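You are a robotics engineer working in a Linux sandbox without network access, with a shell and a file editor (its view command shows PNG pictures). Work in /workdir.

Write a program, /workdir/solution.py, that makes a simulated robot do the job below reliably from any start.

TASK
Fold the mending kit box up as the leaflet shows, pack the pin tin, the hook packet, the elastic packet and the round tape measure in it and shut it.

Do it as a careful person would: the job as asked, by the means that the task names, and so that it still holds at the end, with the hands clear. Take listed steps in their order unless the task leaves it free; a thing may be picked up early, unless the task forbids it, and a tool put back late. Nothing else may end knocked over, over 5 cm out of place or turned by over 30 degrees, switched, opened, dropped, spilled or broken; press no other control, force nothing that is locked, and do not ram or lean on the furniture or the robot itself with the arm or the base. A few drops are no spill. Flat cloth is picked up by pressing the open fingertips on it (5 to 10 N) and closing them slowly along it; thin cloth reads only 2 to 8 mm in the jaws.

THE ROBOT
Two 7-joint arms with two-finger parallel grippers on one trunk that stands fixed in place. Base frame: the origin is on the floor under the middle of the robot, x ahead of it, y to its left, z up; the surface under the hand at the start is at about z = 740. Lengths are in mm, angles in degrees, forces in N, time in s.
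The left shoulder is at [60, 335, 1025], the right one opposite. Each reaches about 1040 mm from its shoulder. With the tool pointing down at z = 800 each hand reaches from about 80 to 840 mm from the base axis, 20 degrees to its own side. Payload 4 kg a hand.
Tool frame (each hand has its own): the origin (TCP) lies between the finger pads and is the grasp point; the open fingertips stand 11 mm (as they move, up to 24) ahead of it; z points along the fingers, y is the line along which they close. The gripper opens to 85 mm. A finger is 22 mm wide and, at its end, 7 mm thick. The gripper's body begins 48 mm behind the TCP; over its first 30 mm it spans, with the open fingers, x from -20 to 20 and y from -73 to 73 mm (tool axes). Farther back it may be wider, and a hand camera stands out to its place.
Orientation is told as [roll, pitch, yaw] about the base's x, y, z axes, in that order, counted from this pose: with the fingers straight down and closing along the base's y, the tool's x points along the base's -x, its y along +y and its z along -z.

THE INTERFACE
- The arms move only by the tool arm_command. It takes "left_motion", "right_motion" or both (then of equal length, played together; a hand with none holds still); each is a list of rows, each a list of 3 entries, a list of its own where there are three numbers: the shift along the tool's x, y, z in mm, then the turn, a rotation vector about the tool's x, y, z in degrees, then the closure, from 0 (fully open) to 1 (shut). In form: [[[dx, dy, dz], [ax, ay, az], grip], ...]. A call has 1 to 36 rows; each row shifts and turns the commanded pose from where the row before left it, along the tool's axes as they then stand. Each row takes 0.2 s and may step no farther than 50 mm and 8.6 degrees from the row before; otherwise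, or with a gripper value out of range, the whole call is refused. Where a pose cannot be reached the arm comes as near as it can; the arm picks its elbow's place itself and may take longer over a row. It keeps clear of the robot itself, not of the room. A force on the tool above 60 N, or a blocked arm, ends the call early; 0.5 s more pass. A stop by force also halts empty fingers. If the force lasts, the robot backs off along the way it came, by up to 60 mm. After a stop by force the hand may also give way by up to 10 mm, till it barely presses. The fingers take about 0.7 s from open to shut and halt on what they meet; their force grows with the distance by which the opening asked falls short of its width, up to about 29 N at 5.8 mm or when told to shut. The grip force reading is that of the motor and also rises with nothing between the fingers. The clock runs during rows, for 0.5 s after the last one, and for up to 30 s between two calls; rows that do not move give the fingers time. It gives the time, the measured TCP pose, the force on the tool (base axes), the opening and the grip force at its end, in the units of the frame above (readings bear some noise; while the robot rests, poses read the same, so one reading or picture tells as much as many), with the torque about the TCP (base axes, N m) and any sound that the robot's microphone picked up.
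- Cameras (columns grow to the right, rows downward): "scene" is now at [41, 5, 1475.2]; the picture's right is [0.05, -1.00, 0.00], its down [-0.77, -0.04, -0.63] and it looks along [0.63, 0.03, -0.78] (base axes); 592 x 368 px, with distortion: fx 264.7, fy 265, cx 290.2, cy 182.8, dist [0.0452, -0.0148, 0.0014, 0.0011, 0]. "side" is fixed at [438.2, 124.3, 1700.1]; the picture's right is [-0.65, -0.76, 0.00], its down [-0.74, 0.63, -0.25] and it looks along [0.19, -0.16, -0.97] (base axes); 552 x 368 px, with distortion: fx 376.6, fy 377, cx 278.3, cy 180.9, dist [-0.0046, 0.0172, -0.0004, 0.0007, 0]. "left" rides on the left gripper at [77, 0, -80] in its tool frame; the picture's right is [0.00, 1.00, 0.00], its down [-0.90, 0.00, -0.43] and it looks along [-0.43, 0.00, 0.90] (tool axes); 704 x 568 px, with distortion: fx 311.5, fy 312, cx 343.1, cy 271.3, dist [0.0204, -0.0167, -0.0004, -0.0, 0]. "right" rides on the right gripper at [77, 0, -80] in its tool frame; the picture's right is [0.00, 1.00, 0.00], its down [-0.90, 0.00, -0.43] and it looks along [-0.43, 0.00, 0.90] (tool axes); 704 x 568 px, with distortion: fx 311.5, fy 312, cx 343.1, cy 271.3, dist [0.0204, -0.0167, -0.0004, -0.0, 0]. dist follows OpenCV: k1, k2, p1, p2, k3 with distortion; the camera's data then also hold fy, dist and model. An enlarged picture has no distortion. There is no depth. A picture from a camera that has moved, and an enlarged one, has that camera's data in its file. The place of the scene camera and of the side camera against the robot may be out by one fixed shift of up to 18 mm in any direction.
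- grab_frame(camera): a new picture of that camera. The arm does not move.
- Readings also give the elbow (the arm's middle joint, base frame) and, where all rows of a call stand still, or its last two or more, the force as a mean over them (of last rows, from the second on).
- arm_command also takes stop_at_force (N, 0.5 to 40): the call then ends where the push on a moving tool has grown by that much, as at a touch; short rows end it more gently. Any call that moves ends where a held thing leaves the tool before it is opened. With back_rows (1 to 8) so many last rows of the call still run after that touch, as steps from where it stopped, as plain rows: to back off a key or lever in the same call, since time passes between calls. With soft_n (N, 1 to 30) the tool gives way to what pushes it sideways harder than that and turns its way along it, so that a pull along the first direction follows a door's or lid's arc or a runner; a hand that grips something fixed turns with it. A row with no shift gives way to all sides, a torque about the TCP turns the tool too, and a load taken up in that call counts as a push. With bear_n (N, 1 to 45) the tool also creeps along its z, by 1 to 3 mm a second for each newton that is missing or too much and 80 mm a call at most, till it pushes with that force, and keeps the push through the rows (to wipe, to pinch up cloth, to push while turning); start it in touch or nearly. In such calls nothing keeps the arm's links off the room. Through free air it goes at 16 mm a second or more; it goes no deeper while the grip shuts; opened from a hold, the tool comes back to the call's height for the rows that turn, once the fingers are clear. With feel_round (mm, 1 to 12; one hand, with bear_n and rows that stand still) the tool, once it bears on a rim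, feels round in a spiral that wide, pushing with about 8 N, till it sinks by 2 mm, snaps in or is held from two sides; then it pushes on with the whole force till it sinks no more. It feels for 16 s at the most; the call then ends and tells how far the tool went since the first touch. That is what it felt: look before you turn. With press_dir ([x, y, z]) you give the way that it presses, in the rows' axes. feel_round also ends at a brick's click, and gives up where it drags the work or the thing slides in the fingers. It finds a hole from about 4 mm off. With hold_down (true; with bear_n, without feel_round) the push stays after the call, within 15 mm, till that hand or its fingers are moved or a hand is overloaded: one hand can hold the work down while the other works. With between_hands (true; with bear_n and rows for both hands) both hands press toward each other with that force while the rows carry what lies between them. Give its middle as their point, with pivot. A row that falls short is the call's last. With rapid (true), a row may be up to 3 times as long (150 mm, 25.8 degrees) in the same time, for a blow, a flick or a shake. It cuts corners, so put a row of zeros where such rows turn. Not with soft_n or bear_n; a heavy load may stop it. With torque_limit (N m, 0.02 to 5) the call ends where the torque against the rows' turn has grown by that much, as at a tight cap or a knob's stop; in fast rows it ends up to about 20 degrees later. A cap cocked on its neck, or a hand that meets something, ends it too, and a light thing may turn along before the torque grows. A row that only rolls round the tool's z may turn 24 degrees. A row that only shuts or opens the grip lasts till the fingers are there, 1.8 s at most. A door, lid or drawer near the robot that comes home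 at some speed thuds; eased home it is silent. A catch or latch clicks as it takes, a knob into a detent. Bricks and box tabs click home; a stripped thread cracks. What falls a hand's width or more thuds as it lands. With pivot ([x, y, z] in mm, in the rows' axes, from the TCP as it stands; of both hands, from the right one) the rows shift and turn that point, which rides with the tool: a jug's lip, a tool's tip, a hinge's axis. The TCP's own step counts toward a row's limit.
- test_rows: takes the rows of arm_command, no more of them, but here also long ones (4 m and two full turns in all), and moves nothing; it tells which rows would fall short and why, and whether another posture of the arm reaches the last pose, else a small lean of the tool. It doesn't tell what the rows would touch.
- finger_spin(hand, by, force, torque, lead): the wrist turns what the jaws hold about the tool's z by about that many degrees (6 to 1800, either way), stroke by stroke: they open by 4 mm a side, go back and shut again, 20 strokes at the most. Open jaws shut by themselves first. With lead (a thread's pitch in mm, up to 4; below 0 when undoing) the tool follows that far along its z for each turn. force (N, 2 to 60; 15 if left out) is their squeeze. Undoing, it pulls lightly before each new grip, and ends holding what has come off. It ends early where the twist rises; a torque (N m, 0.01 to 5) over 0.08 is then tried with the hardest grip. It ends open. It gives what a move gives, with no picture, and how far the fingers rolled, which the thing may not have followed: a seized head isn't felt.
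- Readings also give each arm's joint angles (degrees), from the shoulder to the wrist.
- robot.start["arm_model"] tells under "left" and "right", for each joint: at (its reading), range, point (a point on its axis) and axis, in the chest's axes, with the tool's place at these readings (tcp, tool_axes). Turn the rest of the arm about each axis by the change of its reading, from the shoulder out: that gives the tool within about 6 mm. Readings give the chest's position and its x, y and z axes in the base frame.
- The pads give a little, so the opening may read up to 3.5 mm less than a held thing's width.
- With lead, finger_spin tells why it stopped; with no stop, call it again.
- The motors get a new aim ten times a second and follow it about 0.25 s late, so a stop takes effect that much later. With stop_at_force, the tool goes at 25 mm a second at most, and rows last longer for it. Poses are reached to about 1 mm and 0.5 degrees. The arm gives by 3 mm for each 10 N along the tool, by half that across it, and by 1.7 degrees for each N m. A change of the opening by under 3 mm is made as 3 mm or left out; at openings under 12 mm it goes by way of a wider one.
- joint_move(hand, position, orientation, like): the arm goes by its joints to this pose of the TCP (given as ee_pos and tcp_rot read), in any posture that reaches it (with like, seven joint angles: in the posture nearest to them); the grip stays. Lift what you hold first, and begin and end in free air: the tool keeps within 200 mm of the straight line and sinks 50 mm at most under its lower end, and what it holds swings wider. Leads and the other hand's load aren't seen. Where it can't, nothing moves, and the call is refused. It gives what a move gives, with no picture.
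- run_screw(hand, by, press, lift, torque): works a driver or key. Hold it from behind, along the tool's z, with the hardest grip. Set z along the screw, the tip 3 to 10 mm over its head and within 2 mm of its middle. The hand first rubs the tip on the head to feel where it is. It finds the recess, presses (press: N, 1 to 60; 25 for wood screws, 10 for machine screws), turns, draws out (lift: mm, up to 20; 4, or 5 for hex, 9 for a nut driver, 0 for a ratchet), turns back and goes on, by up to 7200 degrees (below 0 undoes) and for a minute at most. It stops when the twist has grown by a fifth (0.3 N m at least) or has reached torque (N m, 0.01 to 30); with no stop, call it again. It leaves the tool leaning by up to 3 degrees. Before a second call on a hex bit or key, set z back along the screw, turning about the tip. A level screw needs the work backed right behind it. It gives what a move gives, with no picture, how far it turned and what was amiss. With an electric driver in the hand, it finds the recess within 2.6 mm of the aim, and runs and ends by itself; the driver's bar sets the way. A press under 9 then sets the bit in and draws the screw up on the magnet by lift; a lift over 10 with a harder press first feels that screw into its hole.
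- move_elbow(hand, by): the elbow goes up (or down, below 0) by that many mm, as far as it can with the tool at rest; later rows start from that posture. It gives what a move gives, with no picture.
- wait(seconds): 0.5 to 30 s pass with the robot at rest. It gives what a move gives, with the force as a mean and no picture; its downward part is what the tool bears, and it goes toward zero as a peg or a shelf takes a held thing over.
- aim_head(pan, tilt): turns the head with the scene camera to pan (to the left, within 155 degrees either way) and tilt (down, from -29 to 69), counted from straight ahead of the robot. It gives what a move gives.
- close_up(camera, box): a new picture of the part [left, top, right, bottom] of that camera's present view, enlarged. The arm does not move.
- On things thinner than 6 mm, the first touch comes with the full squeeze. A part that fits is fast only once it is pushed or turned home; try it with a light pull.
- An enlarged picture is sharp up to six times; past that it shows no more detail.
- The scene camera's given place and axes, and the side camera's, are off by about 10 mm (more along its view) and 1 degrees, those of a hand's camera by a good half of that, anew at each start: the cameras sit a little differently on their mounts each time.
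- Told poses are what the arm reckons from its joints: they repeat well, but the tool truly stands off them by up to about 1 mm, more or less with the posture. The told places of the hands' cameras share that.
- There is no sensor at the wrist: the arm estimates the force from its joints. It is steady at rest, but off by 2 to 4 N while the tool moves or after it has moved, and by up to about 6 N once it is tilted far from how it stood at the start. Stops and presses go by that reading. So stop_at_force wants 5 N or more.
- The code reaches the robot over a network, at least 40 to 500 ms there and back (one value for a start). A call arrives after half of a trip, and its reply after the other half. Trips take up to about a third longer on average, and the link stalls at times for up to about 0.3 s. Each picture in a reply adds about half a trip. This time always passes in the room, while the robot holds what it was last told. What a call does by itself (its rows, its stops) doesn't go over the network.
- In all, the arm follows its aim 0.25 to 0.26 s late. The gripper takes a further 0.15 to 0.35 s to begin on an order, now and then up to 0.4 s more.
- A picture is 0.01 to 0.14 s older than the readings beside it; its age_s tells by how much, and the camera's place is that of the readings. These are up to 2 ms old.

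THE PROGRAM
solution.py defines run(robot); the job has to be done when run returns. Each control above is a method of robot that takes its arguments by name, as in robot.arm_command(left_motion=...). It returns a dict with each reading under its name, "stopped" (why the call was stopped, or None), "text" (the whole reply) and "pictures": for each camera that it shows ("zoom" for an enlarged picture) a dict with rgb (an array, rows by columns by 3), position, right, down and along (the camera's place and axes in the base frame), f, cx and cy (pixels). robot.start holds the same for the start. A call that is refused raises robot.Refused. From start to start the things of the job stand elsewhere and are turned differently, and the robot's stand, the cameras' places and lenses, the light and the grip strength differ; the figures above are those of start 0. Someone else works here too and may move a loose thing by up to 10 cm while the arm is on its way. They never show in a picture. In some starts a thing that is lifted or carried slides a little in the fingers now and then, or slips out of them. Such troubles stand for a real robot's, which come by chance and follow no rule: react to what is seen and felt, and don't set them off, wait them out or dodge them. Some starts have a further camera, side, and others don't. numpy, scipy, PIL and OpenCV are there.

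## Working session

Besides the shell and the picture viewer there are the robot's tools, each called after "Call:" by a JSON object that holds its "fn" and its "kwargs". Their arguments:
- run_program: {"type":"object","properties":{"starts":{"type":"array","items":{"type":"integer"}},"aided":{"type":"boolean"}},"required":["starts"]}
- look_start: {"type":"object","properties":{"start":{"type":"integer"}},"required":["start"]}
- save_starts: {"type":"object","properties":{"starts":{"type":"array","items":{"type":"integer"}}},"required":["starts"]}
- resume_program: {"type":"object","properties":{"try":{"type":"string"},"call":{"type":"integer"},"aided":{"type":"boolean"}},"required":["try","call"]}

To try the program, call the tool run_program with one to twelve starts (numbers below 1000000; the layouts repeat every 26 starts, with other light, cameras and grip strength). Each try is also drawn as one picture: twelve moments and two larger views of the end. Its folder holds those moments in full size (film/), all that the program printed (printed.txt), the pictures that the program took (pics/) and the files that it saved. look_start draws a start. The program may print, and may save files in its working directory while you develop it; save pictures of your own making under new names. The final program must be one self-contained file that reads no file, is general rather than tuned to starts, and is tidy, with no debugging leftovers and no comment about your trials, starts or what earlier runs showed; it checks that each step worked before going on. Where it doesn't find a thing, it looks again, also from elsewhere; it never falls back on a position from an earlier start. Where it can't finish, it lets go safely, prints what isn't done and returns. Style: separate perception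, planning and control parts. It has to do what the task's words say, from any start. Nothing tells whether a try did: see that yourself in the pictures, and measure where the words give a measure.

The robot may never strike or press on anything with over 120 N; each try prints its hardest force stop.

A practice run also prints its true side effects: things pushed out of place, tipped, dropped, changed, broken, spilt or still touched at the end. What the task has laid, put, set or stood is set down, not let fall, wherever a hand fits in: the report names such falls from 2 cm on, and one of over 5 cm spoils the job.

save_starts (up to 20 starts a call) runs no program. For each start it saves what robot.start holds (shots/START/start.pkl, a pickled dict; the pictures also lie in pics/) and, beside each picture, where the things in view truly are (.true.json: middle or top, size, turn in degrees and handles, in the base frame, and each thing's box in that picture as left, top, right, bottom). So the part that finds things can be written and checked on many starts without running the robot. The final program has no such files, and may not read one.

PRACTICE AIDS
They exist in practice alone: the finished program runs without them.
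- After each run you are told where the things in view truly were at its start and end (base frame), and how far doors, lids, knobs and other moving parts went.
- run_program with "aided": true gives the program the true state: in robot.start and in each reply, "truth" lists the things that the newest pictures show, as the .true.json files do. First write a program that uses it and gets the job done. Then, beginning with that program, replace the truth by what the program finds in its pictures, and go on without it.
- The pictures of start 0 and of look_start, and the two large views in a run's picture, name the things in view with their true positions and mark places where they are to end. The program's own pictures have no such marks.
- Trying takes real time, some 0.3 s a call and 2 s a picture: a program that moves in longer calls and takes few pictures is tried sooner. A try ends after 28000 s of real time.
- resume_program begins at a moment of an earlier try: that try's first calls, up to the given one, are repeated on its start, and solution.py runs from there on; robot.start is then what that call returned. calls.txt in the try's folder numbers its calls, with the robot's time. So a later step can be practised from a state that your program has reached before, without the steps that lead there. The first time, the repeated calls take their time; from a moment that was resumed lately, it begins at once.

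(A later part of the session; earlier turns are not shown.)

View /workdir/tmp/a.png

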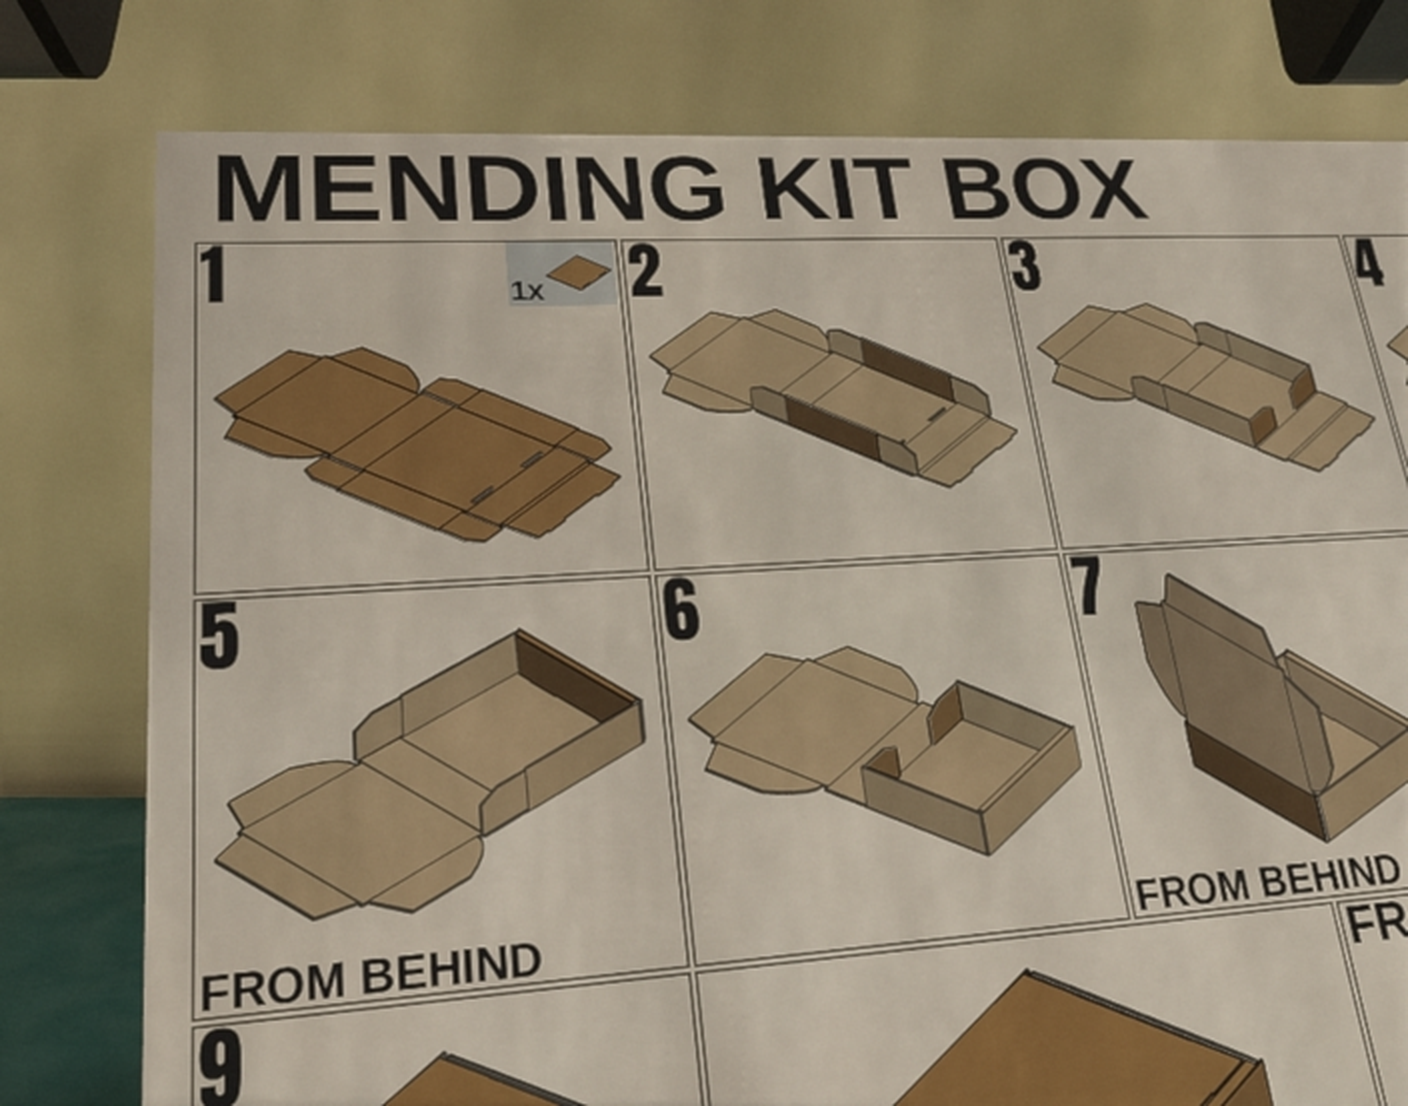

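```bash
cd /workdir; cat > tmp/rect.py <<'EOF'
import json,numpy as np,cv2,sys
from PIL import Image
def load(f):
    c=json.load(open(f.replace('.png','.json'))); c['rgb']=np.array(Image.open(f).convert('RGB')); return c
def project(c,P):
    d=P-np.array(c['position']); x=d@np.array(c['right']); y=d@np.array(c['down']); z=d@np.array(c['along'])
    x=x/z;y=y/z
    if 'dist' in c:
        k1,k2,p1,p2,k3=c['dist']; r2=x*x+y*y; k=1+k1*r2+k2*r2*r2+k3*r2**3
        x,y=x*k+2*p1*x*y+p2*(r2+2*x*x), y*k+p1*(r2+2*y*y)+2*p2*x*y
    return np.stack([c['f']*x+c['cx'],c.get('fy',c['f'])*y+c['cy']],-1)
def rect(c,o,yaw,z,u0,u1,v0,v1,s):
    a=np.radians(yaw); ex=np.array([np.cos(a),np.sin(a),0]); ey=np.array([-np.sin(a),np.cos(a),0])
    V,U=np.meshgrid(np.arange(v0,v1,1/s),np.arange(u0,u1,1/s))
    P=np.array([o[0],o[1],z])+U[...,None]*ex+V[...,None]*ey
    uv=project(c,P).astype(np.float32)
    return cv2.remap(c['rgb'],uv[...,0],uv[...,1],cv2.INTER_CUBIC)
if __name__=='__main__':
    s=3
    A=rect(load('runs/004_start5/pics/009_zoom.png'),[637,-14],-5,743,-150,150,-200,320,s)
    B=rect(load('runs/004_start5/pics/010_zoom.png'),[637,-14],-5,743,-150,150,-200,320,s)
    A[:,250*s:]=B[:,250*s:]
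    for v in range(-200,320,20):
        cv2.line(A,((v+200)*s,0),((v+200)*s,10),(255,255,0)); cv2.putText(A,str(v),((v+200)*s-10,24),0,.4,(255,255,0))
    for u in range(-140,150,20):
        cv2.line(A,(0,(u+150)*s),(10,(u+150)*s),(255,255,0)); cv2.putText(A,str(u),(12,(u+150)*s+4),0,.4,(255,255,0))
    Image.fromarray(A).save('tmp/a.png')
    W=Image.new('RGB',(1184,746)); W.paste(Image.open('runs/004_start5/pics/012_zoom.png').resize((1184,746),Image.LANCZOS)); W.save('tmp/b.png')
EOF
python3 tmp/rect.py; python3 - <<'EOF'
import json,glob,numpy as np,collections
acc=collections.defaultdict(list)
for s in range(20):
    th={}
    for f in glob.glob(f'/workdir/shots/{s}/pics/*.true.json'):
        for t in json.load(open(f))['things']: th[t['name']]=t
    b=th['mending kit box']; o=np.array(b['centre'])
    # refine yaw from far parts
    a=np.radians(b['yaw'])
    if 'mending kit box lid flap' in th and 'mending kit box inner wall' in th:
        d=np.array(th['mending kit box lid flap']['centre'])-th['mending kit box inner wall']['centre']; a=np.arctan2(-d[0],d[1])
    R=np.array([[np.cos(a),np.sin(a),0],[-np.sin(a),np.cos(a),0],[0,0,1]])
    for n,t in th.items():
        if 'pivot' in t:
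            acc[n,'c'].append(R@(np.array(t['centre'])-o)); acc[n,'p'].append(R@(np.array(t['pivot'])-o)); acc[n,'a'].append(R@np.array(t['axis']))
            if 'handles' in t: acc[n,'h'].append(R@(np.array(t['handles'][0])-o))
        if 'top' in t: acc[n,'t'].append(R@(np.array(t['top'])-o))
for k in sorted(acc): print(k,len(acc[k]),np.round(np.mean(acc[k],0),1),np.round(np.std(acc[k],0),1))
EOF
```

```text
('mending kit box back wall', 'a') 16 [1. 0. 0.] [0. 0. 0.]
('mending kit box back wall', 'c') 16 [  0.  101.3   0. ] [0.5 0.4 0. ]
('mending kit box back wall', 'p') 16 [-0.1 76.8  0. ] [0.5 0.4 0. ]
('mending kit box front wall', 'a') 15 [-1. -0.  0.] [0. 0. 0.]
('mending kit box front wall', 'c') 15 [-0.000e+00 -1.012e+02  1.000e-01] [0.5 0.4 0.2]
('mending kit box front wall', 'p') 15 [  0.1 -76.4   0. ] [0.4 0.4 0. ]
('mending kit box inner wall', 'a') 17 [-1. -0.  0.] [0. 0. 0.]
('mending kit box inner wall', 'c') 17 [-0.000e+00 -1.565e+02  1.000e-01] [0.4 0.5 0.2]
('mending kit box inner wall', 'h') 17 [-1.000e-01 -1.725e+02  1.000e-01] [0.6 0.4 0.2]
('mending kit box inner wall', 'p') 17 [-0.000e+00 -1.322e+02  1.000e-01] [0.4 0.3 0.2]
('mending kit box inside', 't') 20 [-0.1  1.8  2. ] [0.5 0.4 0. ]
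('mending kit box left back ear', 'a') 14 [1. 0. 0.] [0. 0. 0.]
('mending kit box left back ear', 'c') 14 [-111.   100.6    0. ] [0.4 0.6 0. ]
('mending kit box left back ear', 'h') 14 [-101.4  121.6    0. ] [0.3 0.5 0. ]
('mending kit box left back ear', 'p') 14 [-112.    73.3    0. ] [0.4 0.4 0. ]
('mending kit box left front ear', 'a') 16 [-1. -0.  0.] [0. 0. 0.]
('mending kit box left front ear', 'c') 16 [-111.1 -102.5    0. ] [0.4 0.4 0. ]
('mending kit box left front ear', 'h') 16 [-101.1 -125.     0. ] [0.4 0.5 0. ]
('mending kit box left front ear', 'p') 16 [-111.7  -73.1    0. ] [0.5 0.6 0. ]
('mending kit box left lid wing', 'a') 15 [0. 1. 0.] [0. 0. 0.]
('mending kit box left lid wing', 'c') 15 [-1.007e+02  2.004e+02  1.000e-01] [0.5 0.5 0.2]
('mending kit box left lid wing', 'h') 15 [-1.151e+02  2.118e+02  1.000e-01] [0.6 0.5 0.2]
('mending kit box left lid wing', 'p') 15 [-8.200e+01  1.975e+02  1.000e-01] [0.5 0.5 0.2]
('mending kit box left side', 'a') 13 [0. 1. 0.] [0. 0. 0.]
('mending kit box left side', 'c') 13 [-111.3    0.2    0. ] [0.4 0.9 0. ]
('mending kit box left side', 'p') 13 [-86.6   0.2   0. ] [0.3 0.5 0. ]
('mending kit box lid', 'a') 19 [1. 0. 0.] [0. 0. 0.]
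('mending kit box lid', 'c') 19 [-3.000e-01  1.973e+02  1.000e-01] [0.7 0.4 0.2]
('mending kit box lid', 'p') 19 [ -0.2 125.7   0. ] [0.5 0.3 0. ]
('mending kit box lid flap', 'a') 17 [1. 0. 0.] [0. 0. 0.]
('mending kit box lid flap', 'c') 17 [-0.000e+00  2.888e+02  1.000e-01] [0.8 0.5 0.2]
('mending kit box lid flap', 'h') 17 [0.000e+00 3.016e+02 1.000e-01] [0.7 0.4 0.2]
('mending kit box lid flap', 'p') 17 [0.000e+00 2.686e+02 1.000e-01] [0.7 0.4 0.2]
('mending kit box right back ear', 'a') 9 [1. 0. 0.] [0. 0. 0.]
('mending kit box right back ear', 'c') 9 [111.  100.7   0. ] [0.5 0.6 0. ]
('mending kit box right back ear', 'h') 9 [106.8 121.4   0. ] [0.8 0.5 0. ]
('mending kit box right back ear', 'p') 9 [111.6  73.1   0. ] [0.5 0.5 0. ]
('mending kit box right front ear', 'a') 7 [-1.  0.  0.] [0. 0. 0.]
('mending kit box right front ear', 'c') 7 [ 110.9 -102.3    0. ] [0.4 0.5 0. ]
('mending kit box right front ear', 'h') 7 [ 106.6 -125.1    0. ] [0.4 0.4 0. ]
('mending kit box right front ear', 'p') 7 [111.8 -72.9   0. ] [0.3 0.5 0. ]
('mending kit box right lid wing', 'a') 13 [ 0. -1.  0.] [0. 0. 0.]
('mending kit box right lid wing', 'c') 13 [100.6 200.5   0. ] [0.9 0.6 0. ]
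('mending kit box right lid wing', 'h') 13 [114.9 211.8   0. ] [0.9 0.6 0. ]
('mending kit box right lid wing', 'p') 13 [ 81.7 197.4   0. ] [0.9 0.5 0. ]
('mending kit box right side', 'a') 7 [-0. -1.  0.] [0. 0. 0.]
('mending kit box right side', 'c') 7 [111.3   0.    0. ] [0.3 0.4 0. ]
('mending kit box right side', 'p') 7 [86.4  0.1  0. ] [0.5 0.4 0. ]
('mending kit box wall top', 'a') 17 [-1. -0.  0.] [0. 0. 0.]
('mending kit box wall top', 'c') 17 [ 0.000e+00 -1.291e+02  1.000e-01] [0.4 0.4 0.2]
('mending kit box wall top', 'p') 17 [-0.000e+00 -1.254e+02  1.000e-01] [0.6 0.4 0.2]
```

View /workdir/tmp/a.png

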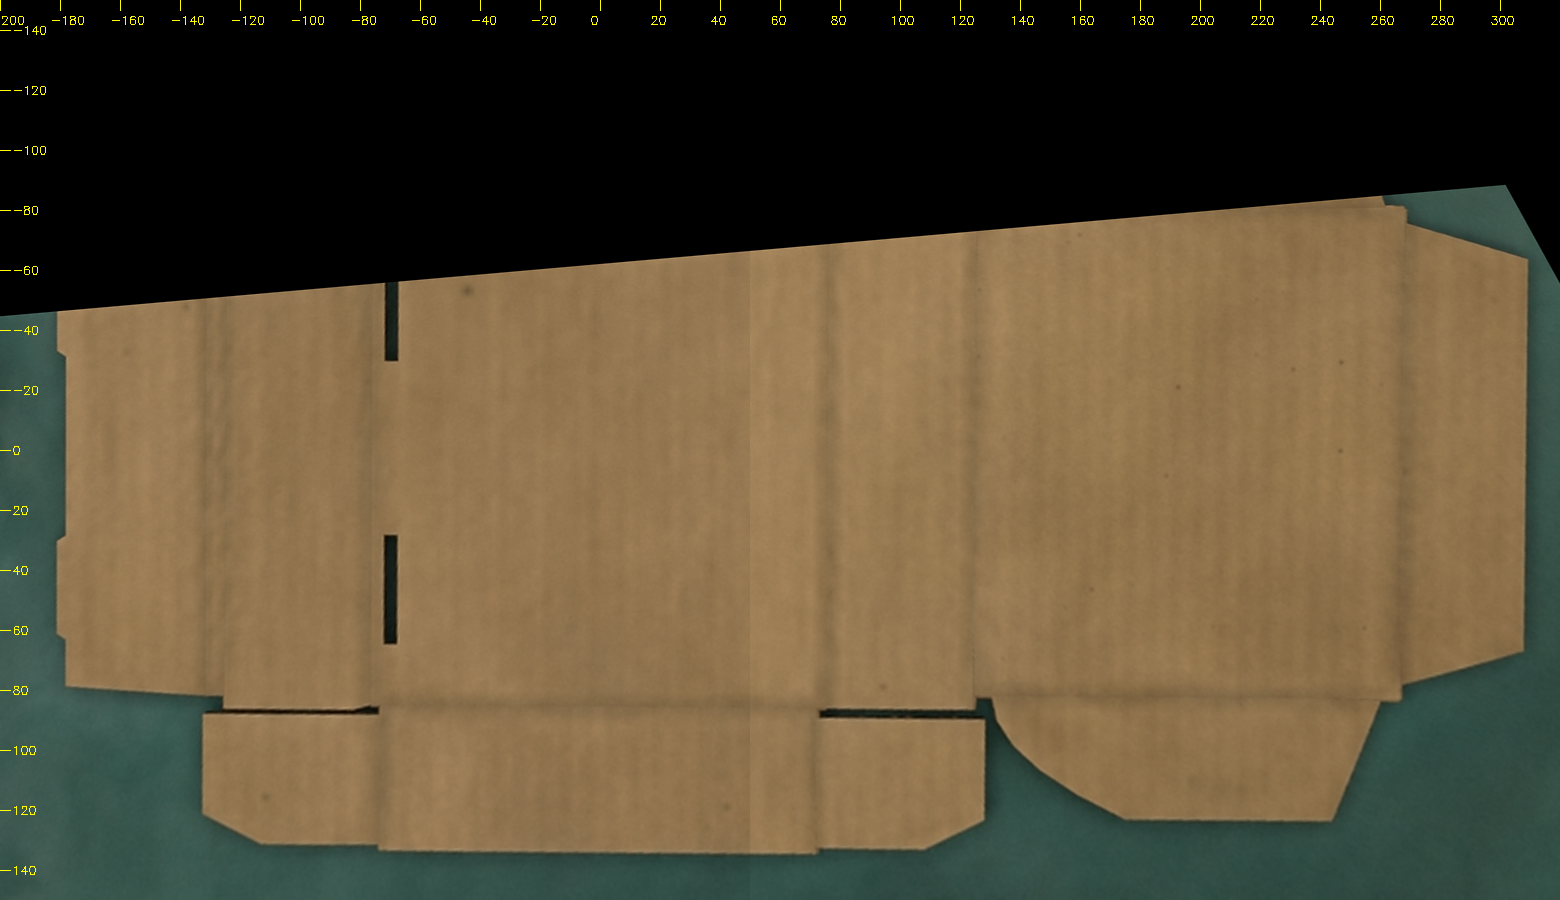

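View /workdir/tmp/b.png

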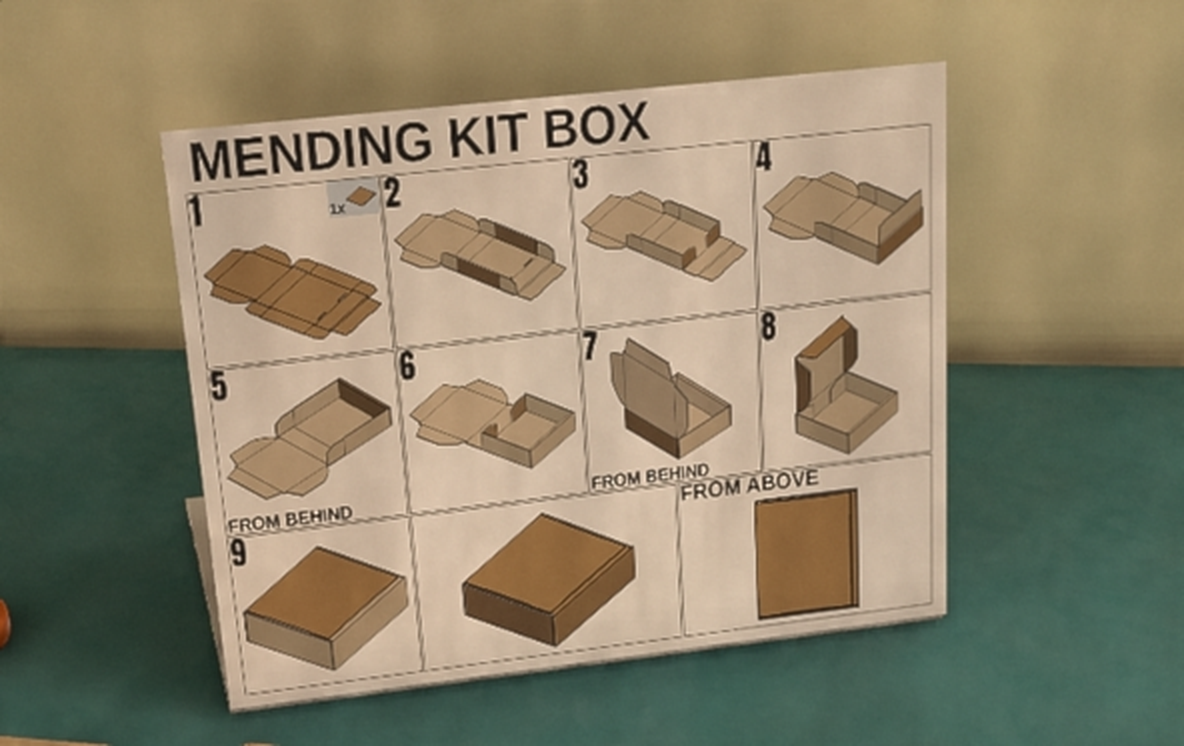

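```bash
cd /workdir; python3 -c "import mujoco; print(mujoco.__version__)"; which gcc g++ ffmpeg; cat > lib0.py <<'EOF'
import numpy as np, cv2, pickle
from scipy.spatial.transform import Rotation as Rot
R0=np.diag([-1.,1.,-1.])
HANDS=('left','right')
def rpy2R(r): return Rot.from_euler('xyz',r,degrees=True).as_matrix()@R0
def R2rpy(R): return Rot.from_matrix(R@R0.T).as_euler('xyz',degrees=True)
def rot(axis,deg):
    a=np.array(axis,float); return Rot.from_rotvec(a/np.linalg.norm(a)*np.radians(deg)).as_matrix()
def Rx(d): return rot([1,0,0],d)
def Ry(d): return rot([0,1,0],d)
def Rz(d): return rot([0,0,1],d)
def ang(A,B): return np.degrees(np.linalg.norm(Rot.from_matrix(A.T@B).as_rotvec()))
class Bot:
    def __init__(s,robot):
        s.r=robot; s.last=robot.start
        s.p={};s.R={}
        for h in HANDS: s.sync(h)
        s.g={h:float(np.clip(1-robot.start[h+'_gripper_width']/85.,0,1)) for h in HANDS}
    def sync(s,h):
        s.p[h]=np.array(s.last[h+'_ee_pos'],float); s.R[h]=rpy2R(s.last[h+'_tcp_rot'])
    def dense(s,h,way,v,w):
        p0,Ra=s.p[h],s.R[h]; out=[]
        for p,R,g in way:
            p=np.array(p,float)
            rv=Rot.from_matrix(Ra.T@R).as_rotvec()
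            n=max(1,int(np.ceil(max(np.linalg.norm(p-p0)/v,np.degrees(np.linalg.norm(rv))/w))))
            for i in range(1,n+1): out.append((p0+(p-p0)*i/n,Ra@Rot.from_rotvec(rv*i/n).as_matrix(),g))
            p0,Ra=p,R
        return out
    def path(s,h,way,v=45.,w=8.,verbose=False,**kw):
        pts=s.dense(h,way,v,w)
        for i in range(0,len(pts),36):
            rows=[]
            for p,R,g in pts[i:i+36]:
                rows.append([(s.R[h].T@(p-s.p[h])).tolist(),np.degrees(Rot.from_matrix(s.R[h].T@R).as_rotvec()).tolist(),float(g)])
                s.p[h],s.R[h],s.g[h]=p,R,g
            s.last=r=s.r.arm_command(**{h+'_motion':rows},**kw)
            e=np.array(r[h+'_ee_pos'])-s.p[h]; ea=ang(s.R[h],rpy2R(r[h+'_tcp_rot']))
            extra=[l for l in r['text'].split('\n') if not l.startswith(('left','right','time','chest','head'))]
            print(f"t{r['time']:.1f}",h,r[h+'_ee_pos'],r[h+'_tcp_rot'],'err',np.round(e,1),round(ea,1),'F',r[h+'_ft_force'],'w',r[h+'_gripper_width'],r['stopped'] or '',extra or '')
            if verbose: print(r['text'])
            if r['stopped'] or 'bear_n' in kw or np.linalg.norm(e)>6 or ea>2:
                s.sync(h); break
        return s.last
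    def go(s,h,p=None,R=None,g=None,**kw):
        p=s.p[h] if p is None else np.array(p,float); R=s.R[h] if R is None else R; g=s.g[h] if g is None else g
        return s.path(h,[(p,R,g)],**kw)
    def truth(s,cams=('side',)):
        th={}
        for c in cams:
            r=s.r.grab_frame(camera=c)
            for t in r['truth']: th[t['name'].replace('mending kit box','').strip() or 'box']=t
        b=th.get('box',{})
        print('   TRUTH',b.get('centre'),b.get('yaw'),b.get('tilt'),{n:t['now'] for n,t in th.items() if 'now' in t and abs(t['now'])>0.5})
        return th
EOF
cat lib0.py > solution.py; cat >> solution.py <<'EOF'
def run(robot):
    b=Bot(robot)
    # right hand vertical; left camera looks at it horizontally
    b.go('right',[520,-120,1000],R0)
    Rl=Rx(-64.5)@Rz(-90)@R0
    b.go('left',[520,200,1060],Rz(-90)@R0)
    b.go('left',[520,200,1060],Rx(-64.5)@Rz(90)@R0 if 0 else Rl)
    print(b.last['text'])
    robot.grab_frame(camera='left')
    robot.grab_frame(camera='scene')
    b.go('right',R=Rz(90)@R0)
    for g in (0,.5,1):
        b.go('right',g=g)
        robot.grab_frame(camera='left')
        robot.close_up(camera='left',box=[193,150,493,400])
    b.go('right',R=R0)
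    robot.close_up(camera='left',box=[193,150,493,400])
EOF
```

```text
3.10.0which: no gcc in (/usr/local/sbin:/usr/local/bin:/usr/sbin:/usr/bin:/sbin:/bin)
which: no g++ in (/usr/local/sbin:/usr/local/bin:/usr/sbin:/usr/bin:/sbin:/bin)
which: no ffmpeg in (/usr/local/sbin:/usr/local/bin:/usr/sbin:/usr/bin:/sbin:/bin)
```

Call:
{"fn": "run_program", "kwargs": {"starts": [5]}}

```text
start 5: the program ran to its end; ended at 15 s after 17 calls; force stops 0; side effects: none; picture: runs/005_start5/film.png
truly, at the start (base frame, mm): mending kit box middle [637.0, -14.0, 741.0], turned -5.0 degrees; pin tin middle [602.0, -258.0, 749.0], turned -34.0 degrees; mending kit box inside top [637.0, -12.0, 743.0], turned -5.0 degrees; hook packet middle [667.0, -460.0, 749.0], turned -80.0 degrees; elastic packet middle [668.0, 456.0, 749.0], turned 99.0 degrees; round tape measure middle [865.0, 251.0, 749.0], turned -25.0 degrees; mending kit box left lid wing middle [555.0, 195.0, 741.0], turned to 0.0 degrees (shut 90.0, open 0.0); mending kit box left back ear middle [536.0, 96.0, 741.0], turned to 0.0 degrees (shut 90.0, open 0.0); mending kit box lid middle [655.0, 182.0, 741.0], turned to 0.0 degrees (shut 90.0, open 0.0); mending kit box left front ear middle [517.0, -106.0, 741.0], turned to -0.0 degrees (shut 90.0, open 0.0); mending kit box back wall middle [646.0, 87.0, 741.0], turned to -0.0 degrees (shut 90.0, open 0.0); mending kit box inner wall middle [623.0, -170.0, 741.0], turned to 0.0 degrees (shut 90.0, open 0.0); mending kit box wall top middle [625.0, -143.0, 741.0], turned to -0.0 degrees (shut 90.0, open 0.0); mending kit box left side middle [526.0, -4.0, 741.0], turned to 0.0 degrees (shut 90.0, open 0.0); mending kit box lid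 flap middle [664.0, 273.0, 741.0], turned to 0.0 degrees (shut 90.0, open 0.0); mending kit box front wall middle [628.0, -115.0, 741.0], turned to -0.0 degrees (shut 90.0, open 0.0)
truly, at the end (base frame, mm): mending kit box middle [637.0, -14.0, 741.0], turned -5.0 degrees; pin tin middle [602.0, -258.0, 749.0], turned -34.0 degrees; mending kit box inside top [637.0, -12.0, 743.0], turned -5.0 degrees; hook packet middle [667.0, -460.0, 749.0], turned -80.0 degrees; elastic packet middle [668.0, 456.0, 749.0], turned 99.0 degrees; round tape measure middle [865.0, 251.0, 749.0], turned -25.0 degrees; mending kit box left front ear middle [517.0, -106.0, 741.0], turned to -0.0 degrees (shut 90.0, open 0.0); mending kit box wall top middle [625.0, -143.0, 741.0], turned to -0.0 degrees (shut 90.0, open 0.0); mending kit box front wall middle [628.0, -115.0, 741.0], turned to -0.0 degrees (shut 90.0, open 0.0); mending kit box inner wall middle [623.0, -170.0, 741.0], turned to 0.0 degrees (shut 90.0, open 0.0); mending kit box left side middle [526.0, -4.0, 741.0], turned to 0.0 degrees (shut 90.0, open 0.0); mending kit box left lid wing middle [555.0, 195.0, 741.0], turned to 0.0 degrees (shut 90.0, open 0.0); mending kit box left back ear middle [536.0, 96.0, 741.0], turned to 0.0 degrees (shut 90.0, open 0.0); mending kit box lid middle [655.0, 182.0, 741.0], turned to 0.0 degrees (shut 90.0, open 0.0); mending kit box right front ear middle [738.0, -126.0, 741.0], turned to -0.0 degrees (shut 90.0, open 0.0); mending kit box back wall middle [646.0, 87.0, 741.0], turned to -0.0 degrees (shut 90.0, open 0.0)
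truly, parts that move: mending kit box left lid wing turns from 90 (shut) to 0 (open) degrees: 0 at the start, 0 to 0 on the way, 0 at the end; mending kit box left back ear turns from 90 (shut) to 0 (open) degrees: 0 at the start, 0 to 0 on the way, 0 at the end; mending kit box lid turns from 90 (shut) to 0 (open) degrees: 0 at the start, 0 to 0 on the way, 0 at the end; mending kit box left front ear turns from 90 (shut) to 0 (open) degrees: -0 at the start, -0 to -0 on the way, -0 at the end; mending kit box back wall turns from 90 (shut) to 0 (open) degrees: -0 at the start, -0 to -0 on the way, -0 at the end; mending kit box inner wall turns from 90 (shut) to 0 (open) degrees: 0 at the start, 0 to 0 on the way, 0 at the end; mending kit box wall top turns from 90 (shut) to 0 (open) degrees: -0 at the start, -0 to -0 on the way, -0 at the end; mending kit box left side turns from 90 (shut) to 0 (open) degrees: 0 at the start, 0 to 0 on the way, 0 at the end
t1.1 right [519.7, -120.3, 999.9] [0.1, -0.1, -0.1] err [-0.3 -0.3 -0.1] 0.2 F [-0.6, -0.4, 0.5] w 85.2  
t3.8 left [518.5, 191.8, 1042.3] [0.2, -0.1, -64.5] err [ -1.5  -8.2 -17.7] 25.5 F [-1.3, -0.1, 0.1] w 85.2  
t4.9 left [516.3, 192.3, 1045.4] [-2.5, -14.3, -68.9] err [ -3.7  -7.7 -14.6] 53.6 F [-0.9, 1.5, 1.5] w 85.2  
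time: 4.9
left_ee_pos: [516.3, 192.3, 1045.4]
left_tcp_rot: [-2.5, -14.3, -68.9]
left_ft_force: [-0.9, 1.5, 1.5]
left_wrist_torque: [-0.32, -0.2, -0.01]
left_gripper_width: 85.2
left_gripper_force: 0.1
left_joint angles: [-20.7, 76.1, -131.6, 83.3, 75.6, 117.5, 175.4]
left_elbow: [434.8, 489.0, 1130.2]
left hand out of reach, approached as far as the arm can: row 3 (row 3: joint 6, 7 at its end (1 is at the shoulder); short by 4.0 mm and 8.0 degrees)
right_ee_pos: [519.7, -120.2, 999.9]
right_tcp_rot: [0.1, -0.1, 0.0]
right_ft_force: [0.2, -0.6, 0.4]
right_wrist_torque: [0.16, -0.17, 0.03]
right_gripper_width: 85.2
right_gripper_force: 0.1
right_joint angles: [-0.5, 35.6, -45.0, 75.9, 24.8, 78.2, 136.0]
right_elbow: [301.0, -339.0, 1370.1]
left joints allow a turn about the tool's z of: [0.0, -360.0]
chest position: [0.0, -0.0, 1024.8]
chest axes: [[1.0, 0.0, 0.0], [0.0, 1.0, 0.0], [0.0, 0.0, 1.0]]
head pan, tilt: [1.0, 47.4]
t8.0 right [519.6, -120.4, 999.6] [0.0, -0.1, 71.7] err [-0.4 -0.4 -0.4] 18.3 F [0.3, -1.5, 0.5] w 85.2  
t8.8 right [519.5, -120.0, 999.6] [0.0, -0.1, 71.6] err [-0.1  0.4  0. ] 0.1 F [0.2, -1.7, 0.6] w 85.2  
t10.4 right [519.5, -120.0, 999.8] [0.0, -0.1, 71.6] err [-0.1  0.4  0.2] 0.1 F [0.2, -1.6, 0.4] w 42.8  
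t12.0 right [519.5, -120.0, 999.8] [0.0, -0.1, 71.6] err [-0.1  0.4  0.2] 0.1 F [0.3, -1.7, 0.6] w 0.0  
t14.6 right [519.3, -119.8, 999.1] [-0.3, -0.1, -0.1] err [-0.3  0.6 -0.5] 0.3 F [2.3, -0.7, 0.8] w 0.0
```

```bash
cd /workdir; ls runs/005_start5/pics | grep png | tr '\n' ' '; cat > tmp/mont.py <<'EOF'
import sys
from PIL import Image, ImageDraw
# usage: mont.py out cols width files...
out,cols,w=sys.argv[1],int(sys.argv[2]),int(sys.argv[3]); fs=sys.argv[4:]
ims=[Image.open(f).convert('RGB') for f in fs]
ims=[i.resize((w,int(i.height*w/i.width)),Image.LANCZOS) for i in ims]
h=max(i.height for i in ims); rows=(len(ims)+cols-1)//cols
W=Image.new('RGB',(w*cols,h*rows))
for k,(i,f) in enumerate(zip(ims,fs)):
    ImageDraw.Draw(i).text((3,3),f.split('/')[-1][:-4],fill=(255,255,0)); W.paste(i,((k%cols)*w,(k//cols)*h))
W.save(out)
EOF
python3 tmp/mont.py tmp/a.png 3 500 runs/005_start5/pics/00[4-9]*.png runs/005_start5/pics/01*.png
```

```text
000_left.png 000_right.png 000_scene.png 000_side.png 004_left.png 005_scene.png 008_left.png 009_zoom.png 012_left.png 013_zoom.png 015_left.png 016_zoom.png 018_zoom.png 
```

View /workdir/tmp/a.png

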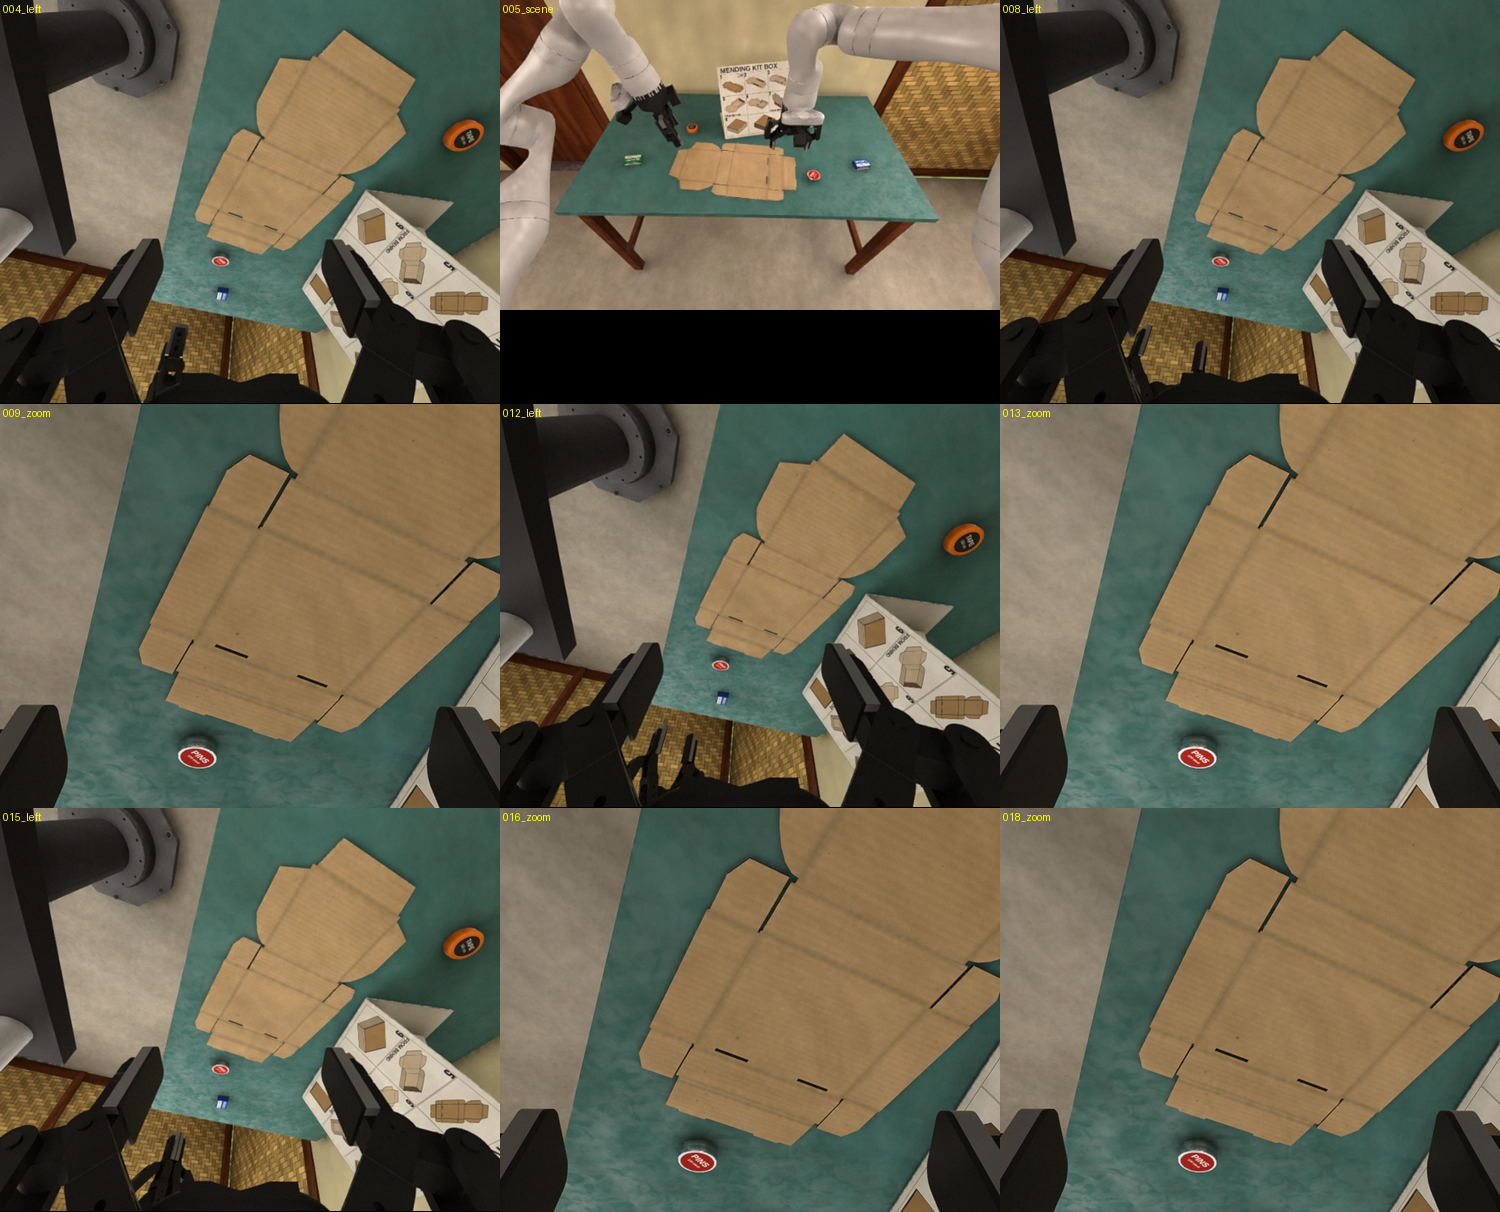

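```bash
cd /workdir; cat >> lib0.py <<'EOF'
CEN={'back wall':(0,101.2),'front wall':(0,-101.2),'inner wall':(0,-156.5),'left back ear':(-111,100.6),'right back ear':(111,100.6),'left front ear':(-111,-102.4),'right front ear':(111,-102.4),'left lid wing':(-100.6,200.4),'right lid wing':(100.6,200.4),'left side':(-111.3,0),'right side':(111.3,0),'lid':(0,197.3),'lid flap':(0,288.8),'wall top':(0,-129.1),'box':(0,0)}
def flat_pose(truth):
    th={t['name'].replace('mending kit box','').strip() or 'box':t for t in truth}
    A=np.array([CEN[n] for n in th if n in CEN]); B=np.array([th[n]['centre'][:2] for n in th if n in CEN])
    a=A-A.mean(0); b=B-B.mean(0); yaw=np.arctan2((a[:,0]*b[:,1]-a[:,1]*b[:,0]).sum(),(a*b).sum())
    R=Rz(np.degrees(yaw)); o=B.mean(0)-R[:2,:2]@A.mean(0)
    return np.array([o[0],o[1],740.]),R
def tiplen(w): return 11+np.sqrt(57.5**2-(37-(85.4-w)/2)**2)-44
EOF
cat lib0.py > solution.py; cat >> solution.py <<'EOF'
def run(robot):
    b=Bot(robot)
    o,B=flat_pose(robot.start['truth']); print(o,B)
    def P(u,v,z,R): return o+B@np.array([u,v,z])-24.2*R[:,2]
    RL=B@Rx(-35)@R0
    RR=B@R0
    b.go('left',P(0,55,60,RL),RL,1)
    b.go('left',P(0,55,12,RL))
    for z in (8,6,5,4,3):
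        b.go('left',P(0,55,z,RL))
    b.go('right',P(-160,-30,60,RR),RR,1)
    for z in (6,3,2,1,0,-1,0):
        b.go('right',P(-160,-30,z,RR))
    robot.close_up(camera='scene',box=[230,130,370,260])
    for u in (-149,-146,-144,-142):
        b.go('right',P(u,-30,0,RR))
    b.truth()
    def arc(a,r): return P(-86.5-r*np.cos(np.radians(a))-11,-30,r*np.sin(np.radians(a)),RR)
    for a in (5,10,20,30):
        b.go('right',arc(a,44),v=4)
        b.truth()
    robot.close_up(camera='scene',box=[230,130,370,260])
    for u in (-120,-97,-80,-65):
        b.go('right',P(u,-30,22,RR),v=10)
        b.truth()
        robot.close_up(camera='scene',box=[230,130,370,260])
        b.go('right',P(-150,-30,22,RR),v=20)
        b.truth()
    robot.wait(seconds=20); b.truth()
    robot.wait(seconds=30); b.truth()
EOF
```

```text
(no output)
```

Call:
{"fn": "run_program", "kwargs": {"starts": [5], "aided": true}}

```text
start 5: the program ran to its end; ended at 88 s after 54 calls; force stops 0; side effects: kit box is still touched; picture: runs/006_start5/film.png
truly, at the start (base frame, mm): mending kit box middle [637.0, -14.0, 741.0], turned -5.0 degrees; pin tin middle [602.0, -258.0, 749.0], turned -34.0 degrees; mending kit box inside top [637.0, -12.0, 743.0], turned -5.0 degrees; hook packet middle [667.0, -460.0, 749.0], turned -80.0 degrees; elastic packet middle [668.0, 456.0, 749.0], turned 99.0 degrees; round tape measure middle [865.0, 251.0, 749.0], turned -25.0 degrees; mending kit box left lid wing middle [555.0, 195.0, 741.0], turned to 0.0 degrees (shut 90.0, open 0.0); mending kit box left back ear middle [536.0, 96.0, 741.0], turned to 0.0 degrees (shut 90.0, open 0.0); mending kit box lid middle [655.0, 182.0, 741.0], turned to 0.0 degrees (shut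 90.0, open 0.0); mending kit box left front ear middle [517.0, -106.0, 741.0], turned to -0.0 degrees (shut 90.0, open 0.0); mending kit box back wall middle [646.0, 87.0, 741.0], turned to -0.0 degrees (shut 90.0, open 0.0); mending kit box inner wall middle [623.0, -170.0, 741.0], turned to 0.0 degrees (shut 90.0, open 0.0); mending kit box wall top middle [625.0, -143.0, 741.0], turned to -0.0 degrees (shut 90.0, open 0.0); mending kit box left side middle [526.0, -4.0, 741.0], turned to 0.0 degrees (shut 90.0, open 0.0); mending kit box lid flap middle [664.0, 273.0, 741.0], turned to 0.0 degrees (shut 90.0, open 0.0); mending kit box front wall middle [628.0, -115.0, 741.0], turned to -0.0 degrees (shut 90.0, open 0.0)
truly, at the end (base frame, mm): mending kit box middle [640.0, -14.0, 741.0], turned -4.0 degrees; pin tin middle [602.0, -258.0, 749.0], turned -34.0 degrees; mending kit box inside top [640.0, -12.0, 743.0], turned -4.0 degrees; hook packet middle [667.0, -460.0, 749.0], turned -80.0 degrees; elastic packet middle [668.0, 456.0, 749.0], turned 99.0 degrees; round tape measure middle [865.0, 251.0, 749.0], turned -25.0 degrees; mending kit box back wall middle [647.0, 87.0, 741.0], turned to 0.0 degrees (shut 90.0, open 0.0); mending kit box left side middle [529.0, -6.0, 742.0], turned to 1.3 degrees (shut 90.0, open 0.0); mending kit box left front ear middle [522.0, -108.0, 742.0], turned to 0.0 degrees (shut 90.0, open 0.0); mending kit box left back ear middle [536.0, 94.0, 742.0], turned to 0.0 degrees (shut 90.0, open 0.0); mending kit box right back ear middle [758.0, 79.0, 742.0], turned to 0.0 degrees (shut 90.0, open 0.0); mending kit box lid middle [654.0, 183.0, 741.0], turned to -0.0 degrees (shut 90.0, open 0.0); mending kit box right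 side middle [751.0, -22.0, 742.0], turned to 0.0 degrees (shut 90.0, open 0.0); mending kit box left lid wing middle [554.0, 193.0, 742.0], turned to 0.0 degrees (shut 90.0, open 0.0); mending kit box right lid wing middle [755.0, 179.0, 742.0], turned to 0.0 degrees (shut 90.0, open 0.0); mending kit box front wall middle [633.0, -115.0, 741.0], turned to -0.0 degrees (shut 90.0, open 0.0)
truly, parts that move: mending kit box left lid wing turns from 90 (shut) to 0 (open) degrees: 0 at the start, 0 to 0 on the way, 0 at the end; mending kit box left back ear turns from 90 (shut) to 0 (open) degrees: 0 at the start, 0 to 0 on the way, 0 at the end; mending kit box lid turns from 90 (shut) to 0 (open) degrees: 0 at the start, 0 to 0 on the way, -0 at the end; mending kit box left front ear turns from 90 (shut) to 0 (open) degrees: -0 at the start, -0 to -0 on the way, 0 at the end; mending kit box back wall turns from 90 (shut) to 0 (open) degrees: -0 at the start, -0 to -0 on the way, 0 at the end; mending kit box inner wall turns from 90 (shut) to 0 (open) degrees: 0 at the start, 0 to 0 on the way, -0 at the end; mending kit box wall top turns from 90 (shut) to 0 (open) degrees: -0 at the start, -0 to -0 on the way, -0 at the end; mending kit box left side turns from 90 (shut) to 0 (open) degrees: 0 at the start, 0 to 1.9 on the way, 1.3 at the end
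t16.6 right [485.0, -30.0, 764.6] [0.1, 0.0, -5.3] err [-0.9  0.4  0.4] 0.1 F [-0.5, 0.0, 3.5] w 0.0  
t17.4 right [488.6, -30.0, 764.7] [0.0, 0.0, -5.3] err [-0.3  0.7  0.5] 0.0 F [-1.7, -0.9, 2.9] w 0.0  
t18.2 right [489.4, -30.4, 764.5] [0.0, 0.0, -5.3] err [-1.5  0.5  0.3] 0.0 F [-3.1, 0.9, 4.9] w 0.0  
t18.9 right [490.7, -30.3, 764.6] [-0.1, 0.1, -5.3] err [-2.2  0.7  0.4] 0.1 F [-4.0, -0.1, 5.1] w 0.0  
   TRUTH [638.0, -14.0, 741.0] -5.0 0 {}
t19.8 right [492.9, -31.1, 767.1] [-0.1, 0.1, -5.3] err [-0.6 -0.  -0.9] 0.1 F [-2.1, -0.4, -0.5] w 0.0  
   TRUTH [640.0, -14.0, 741.0] -4.0 0 {'left side': 1.9}
t20.8 right [494.7, -30.6, 771.6] [0.0, -0.1, -5.3] err [ 0.7  0.5 -0.2] 0.1 F [1.0, 0.9, 1.0] w 0.0  
   TRUTH [641.0, -14.0, 741.0] -4.0 0 {'left side': 1.4}
t21.9 right [496.2, -31.1, 778.9] [0.0, -0.1, -5.3] err [ 0.2  0.2 -0.3] 0.1 F [1.0, -0.3, 1.9] w 0.0  
   TRUTH [641.0, -14.0, 741.0] -4.0 0 {'left side': 1.4}
t23.0 right [499.3, -31.7, 786.4] [0.0, -0.1, -5.3] err [ 0.1 -0.1  0.2] 0.1 F [0.8, -0.4, -0.9] w 0.0  
   TRUTH [641.0, -14.0, 741.0] -4.0 0 {'left side': 1.4}
t24.1 right [514.5, -32.4, 786.1] [0.0, 0.0, -5.3] err [-0.3  0.7 -0.1] 0.0 F [2.5, -0.3, 1.0] w 0.0  
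   TRUTH [641.0, -14.0, 741.0] -4.0 0 {'left side': 1.4}
t25.3 right [485.1, -30.5, 786.2] [0.0, -0.2, -5.3] err [ 0.2 -0.2  0. ] 0.2 F [2.0, -0.3, 1.2] w 0.0  
   TRUTH [641.0, -14.0, 741.0] -4.0 0 {'left side': 1.4}
t27.2 right [537.4, -35.4, 785.8] [0.0, 0.0, -5.4] err [-0.3 -0.2 -0.4] 0.1 F [3.2, 0.2, -0.1] w 0.0  
   TRUTH [640.0, -14.0, 741.0] -4.0 0 {'left side': 1.4}
t28.6 right [484.5, -30.5, 786.0] [0.0, -0.2, -5.3] err [-0.4 -0.2 -0.2] 0.2 F [2.1, -0.7, 0.8] w 0.0  
   TRUTH [640.0, -14.0, 741.0] -4.0 0 {'left side': 1.4}
t30.6 right [554.7, -36.8, 786.4] [0.0, 0.0, -5.4] err [ 0.1 -0.1  0.2] 0.1 F [0.4, -0.2, 1.0] w 0.0  
   TRUTH [640.0, -14.0, 741.0] -4.0 0 {'left side': 1.4}
t32.2 right [484.5, -30.1, 786.7] [0.0, -0.2, -5.3] err [-0.4  0.2  0.5] 0.2 F [2.6, 0.3, 1.8] w 0.0  
   TRUTH [640.0, -14.0, 741.0] -4.0 0 {'left side': 1.4}
t34.7 right [568.6, -38.3, 785.9] [0.0, 0.0, -5.3] err [-1.  -0.2 -0.3] 0.0 F [-0.1, -0.7, 2.0] w 0.0  
   TRUTH [640.0, -14.0, 741.0] -4.0 0 {'left side': 1.4}
t36.5 right [483.9, -30.4, 786.0] [0.0, -0.2, -5.3] err [-1.  -0.1 -0.2] 0.2 F [0.5, -0.7, 1.8] w 0.0  
   TRUTH [640.0, -14.0, 741.0] -4.0 0 {'left side': 1.4}
   TRUTH [640.0, -14.0, 741.0] -4.0 0 {'left side': 1.4}
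   TRUTH [640.0, -14.0, 741.0] -4.0 0 {'left side': 1.3}
```

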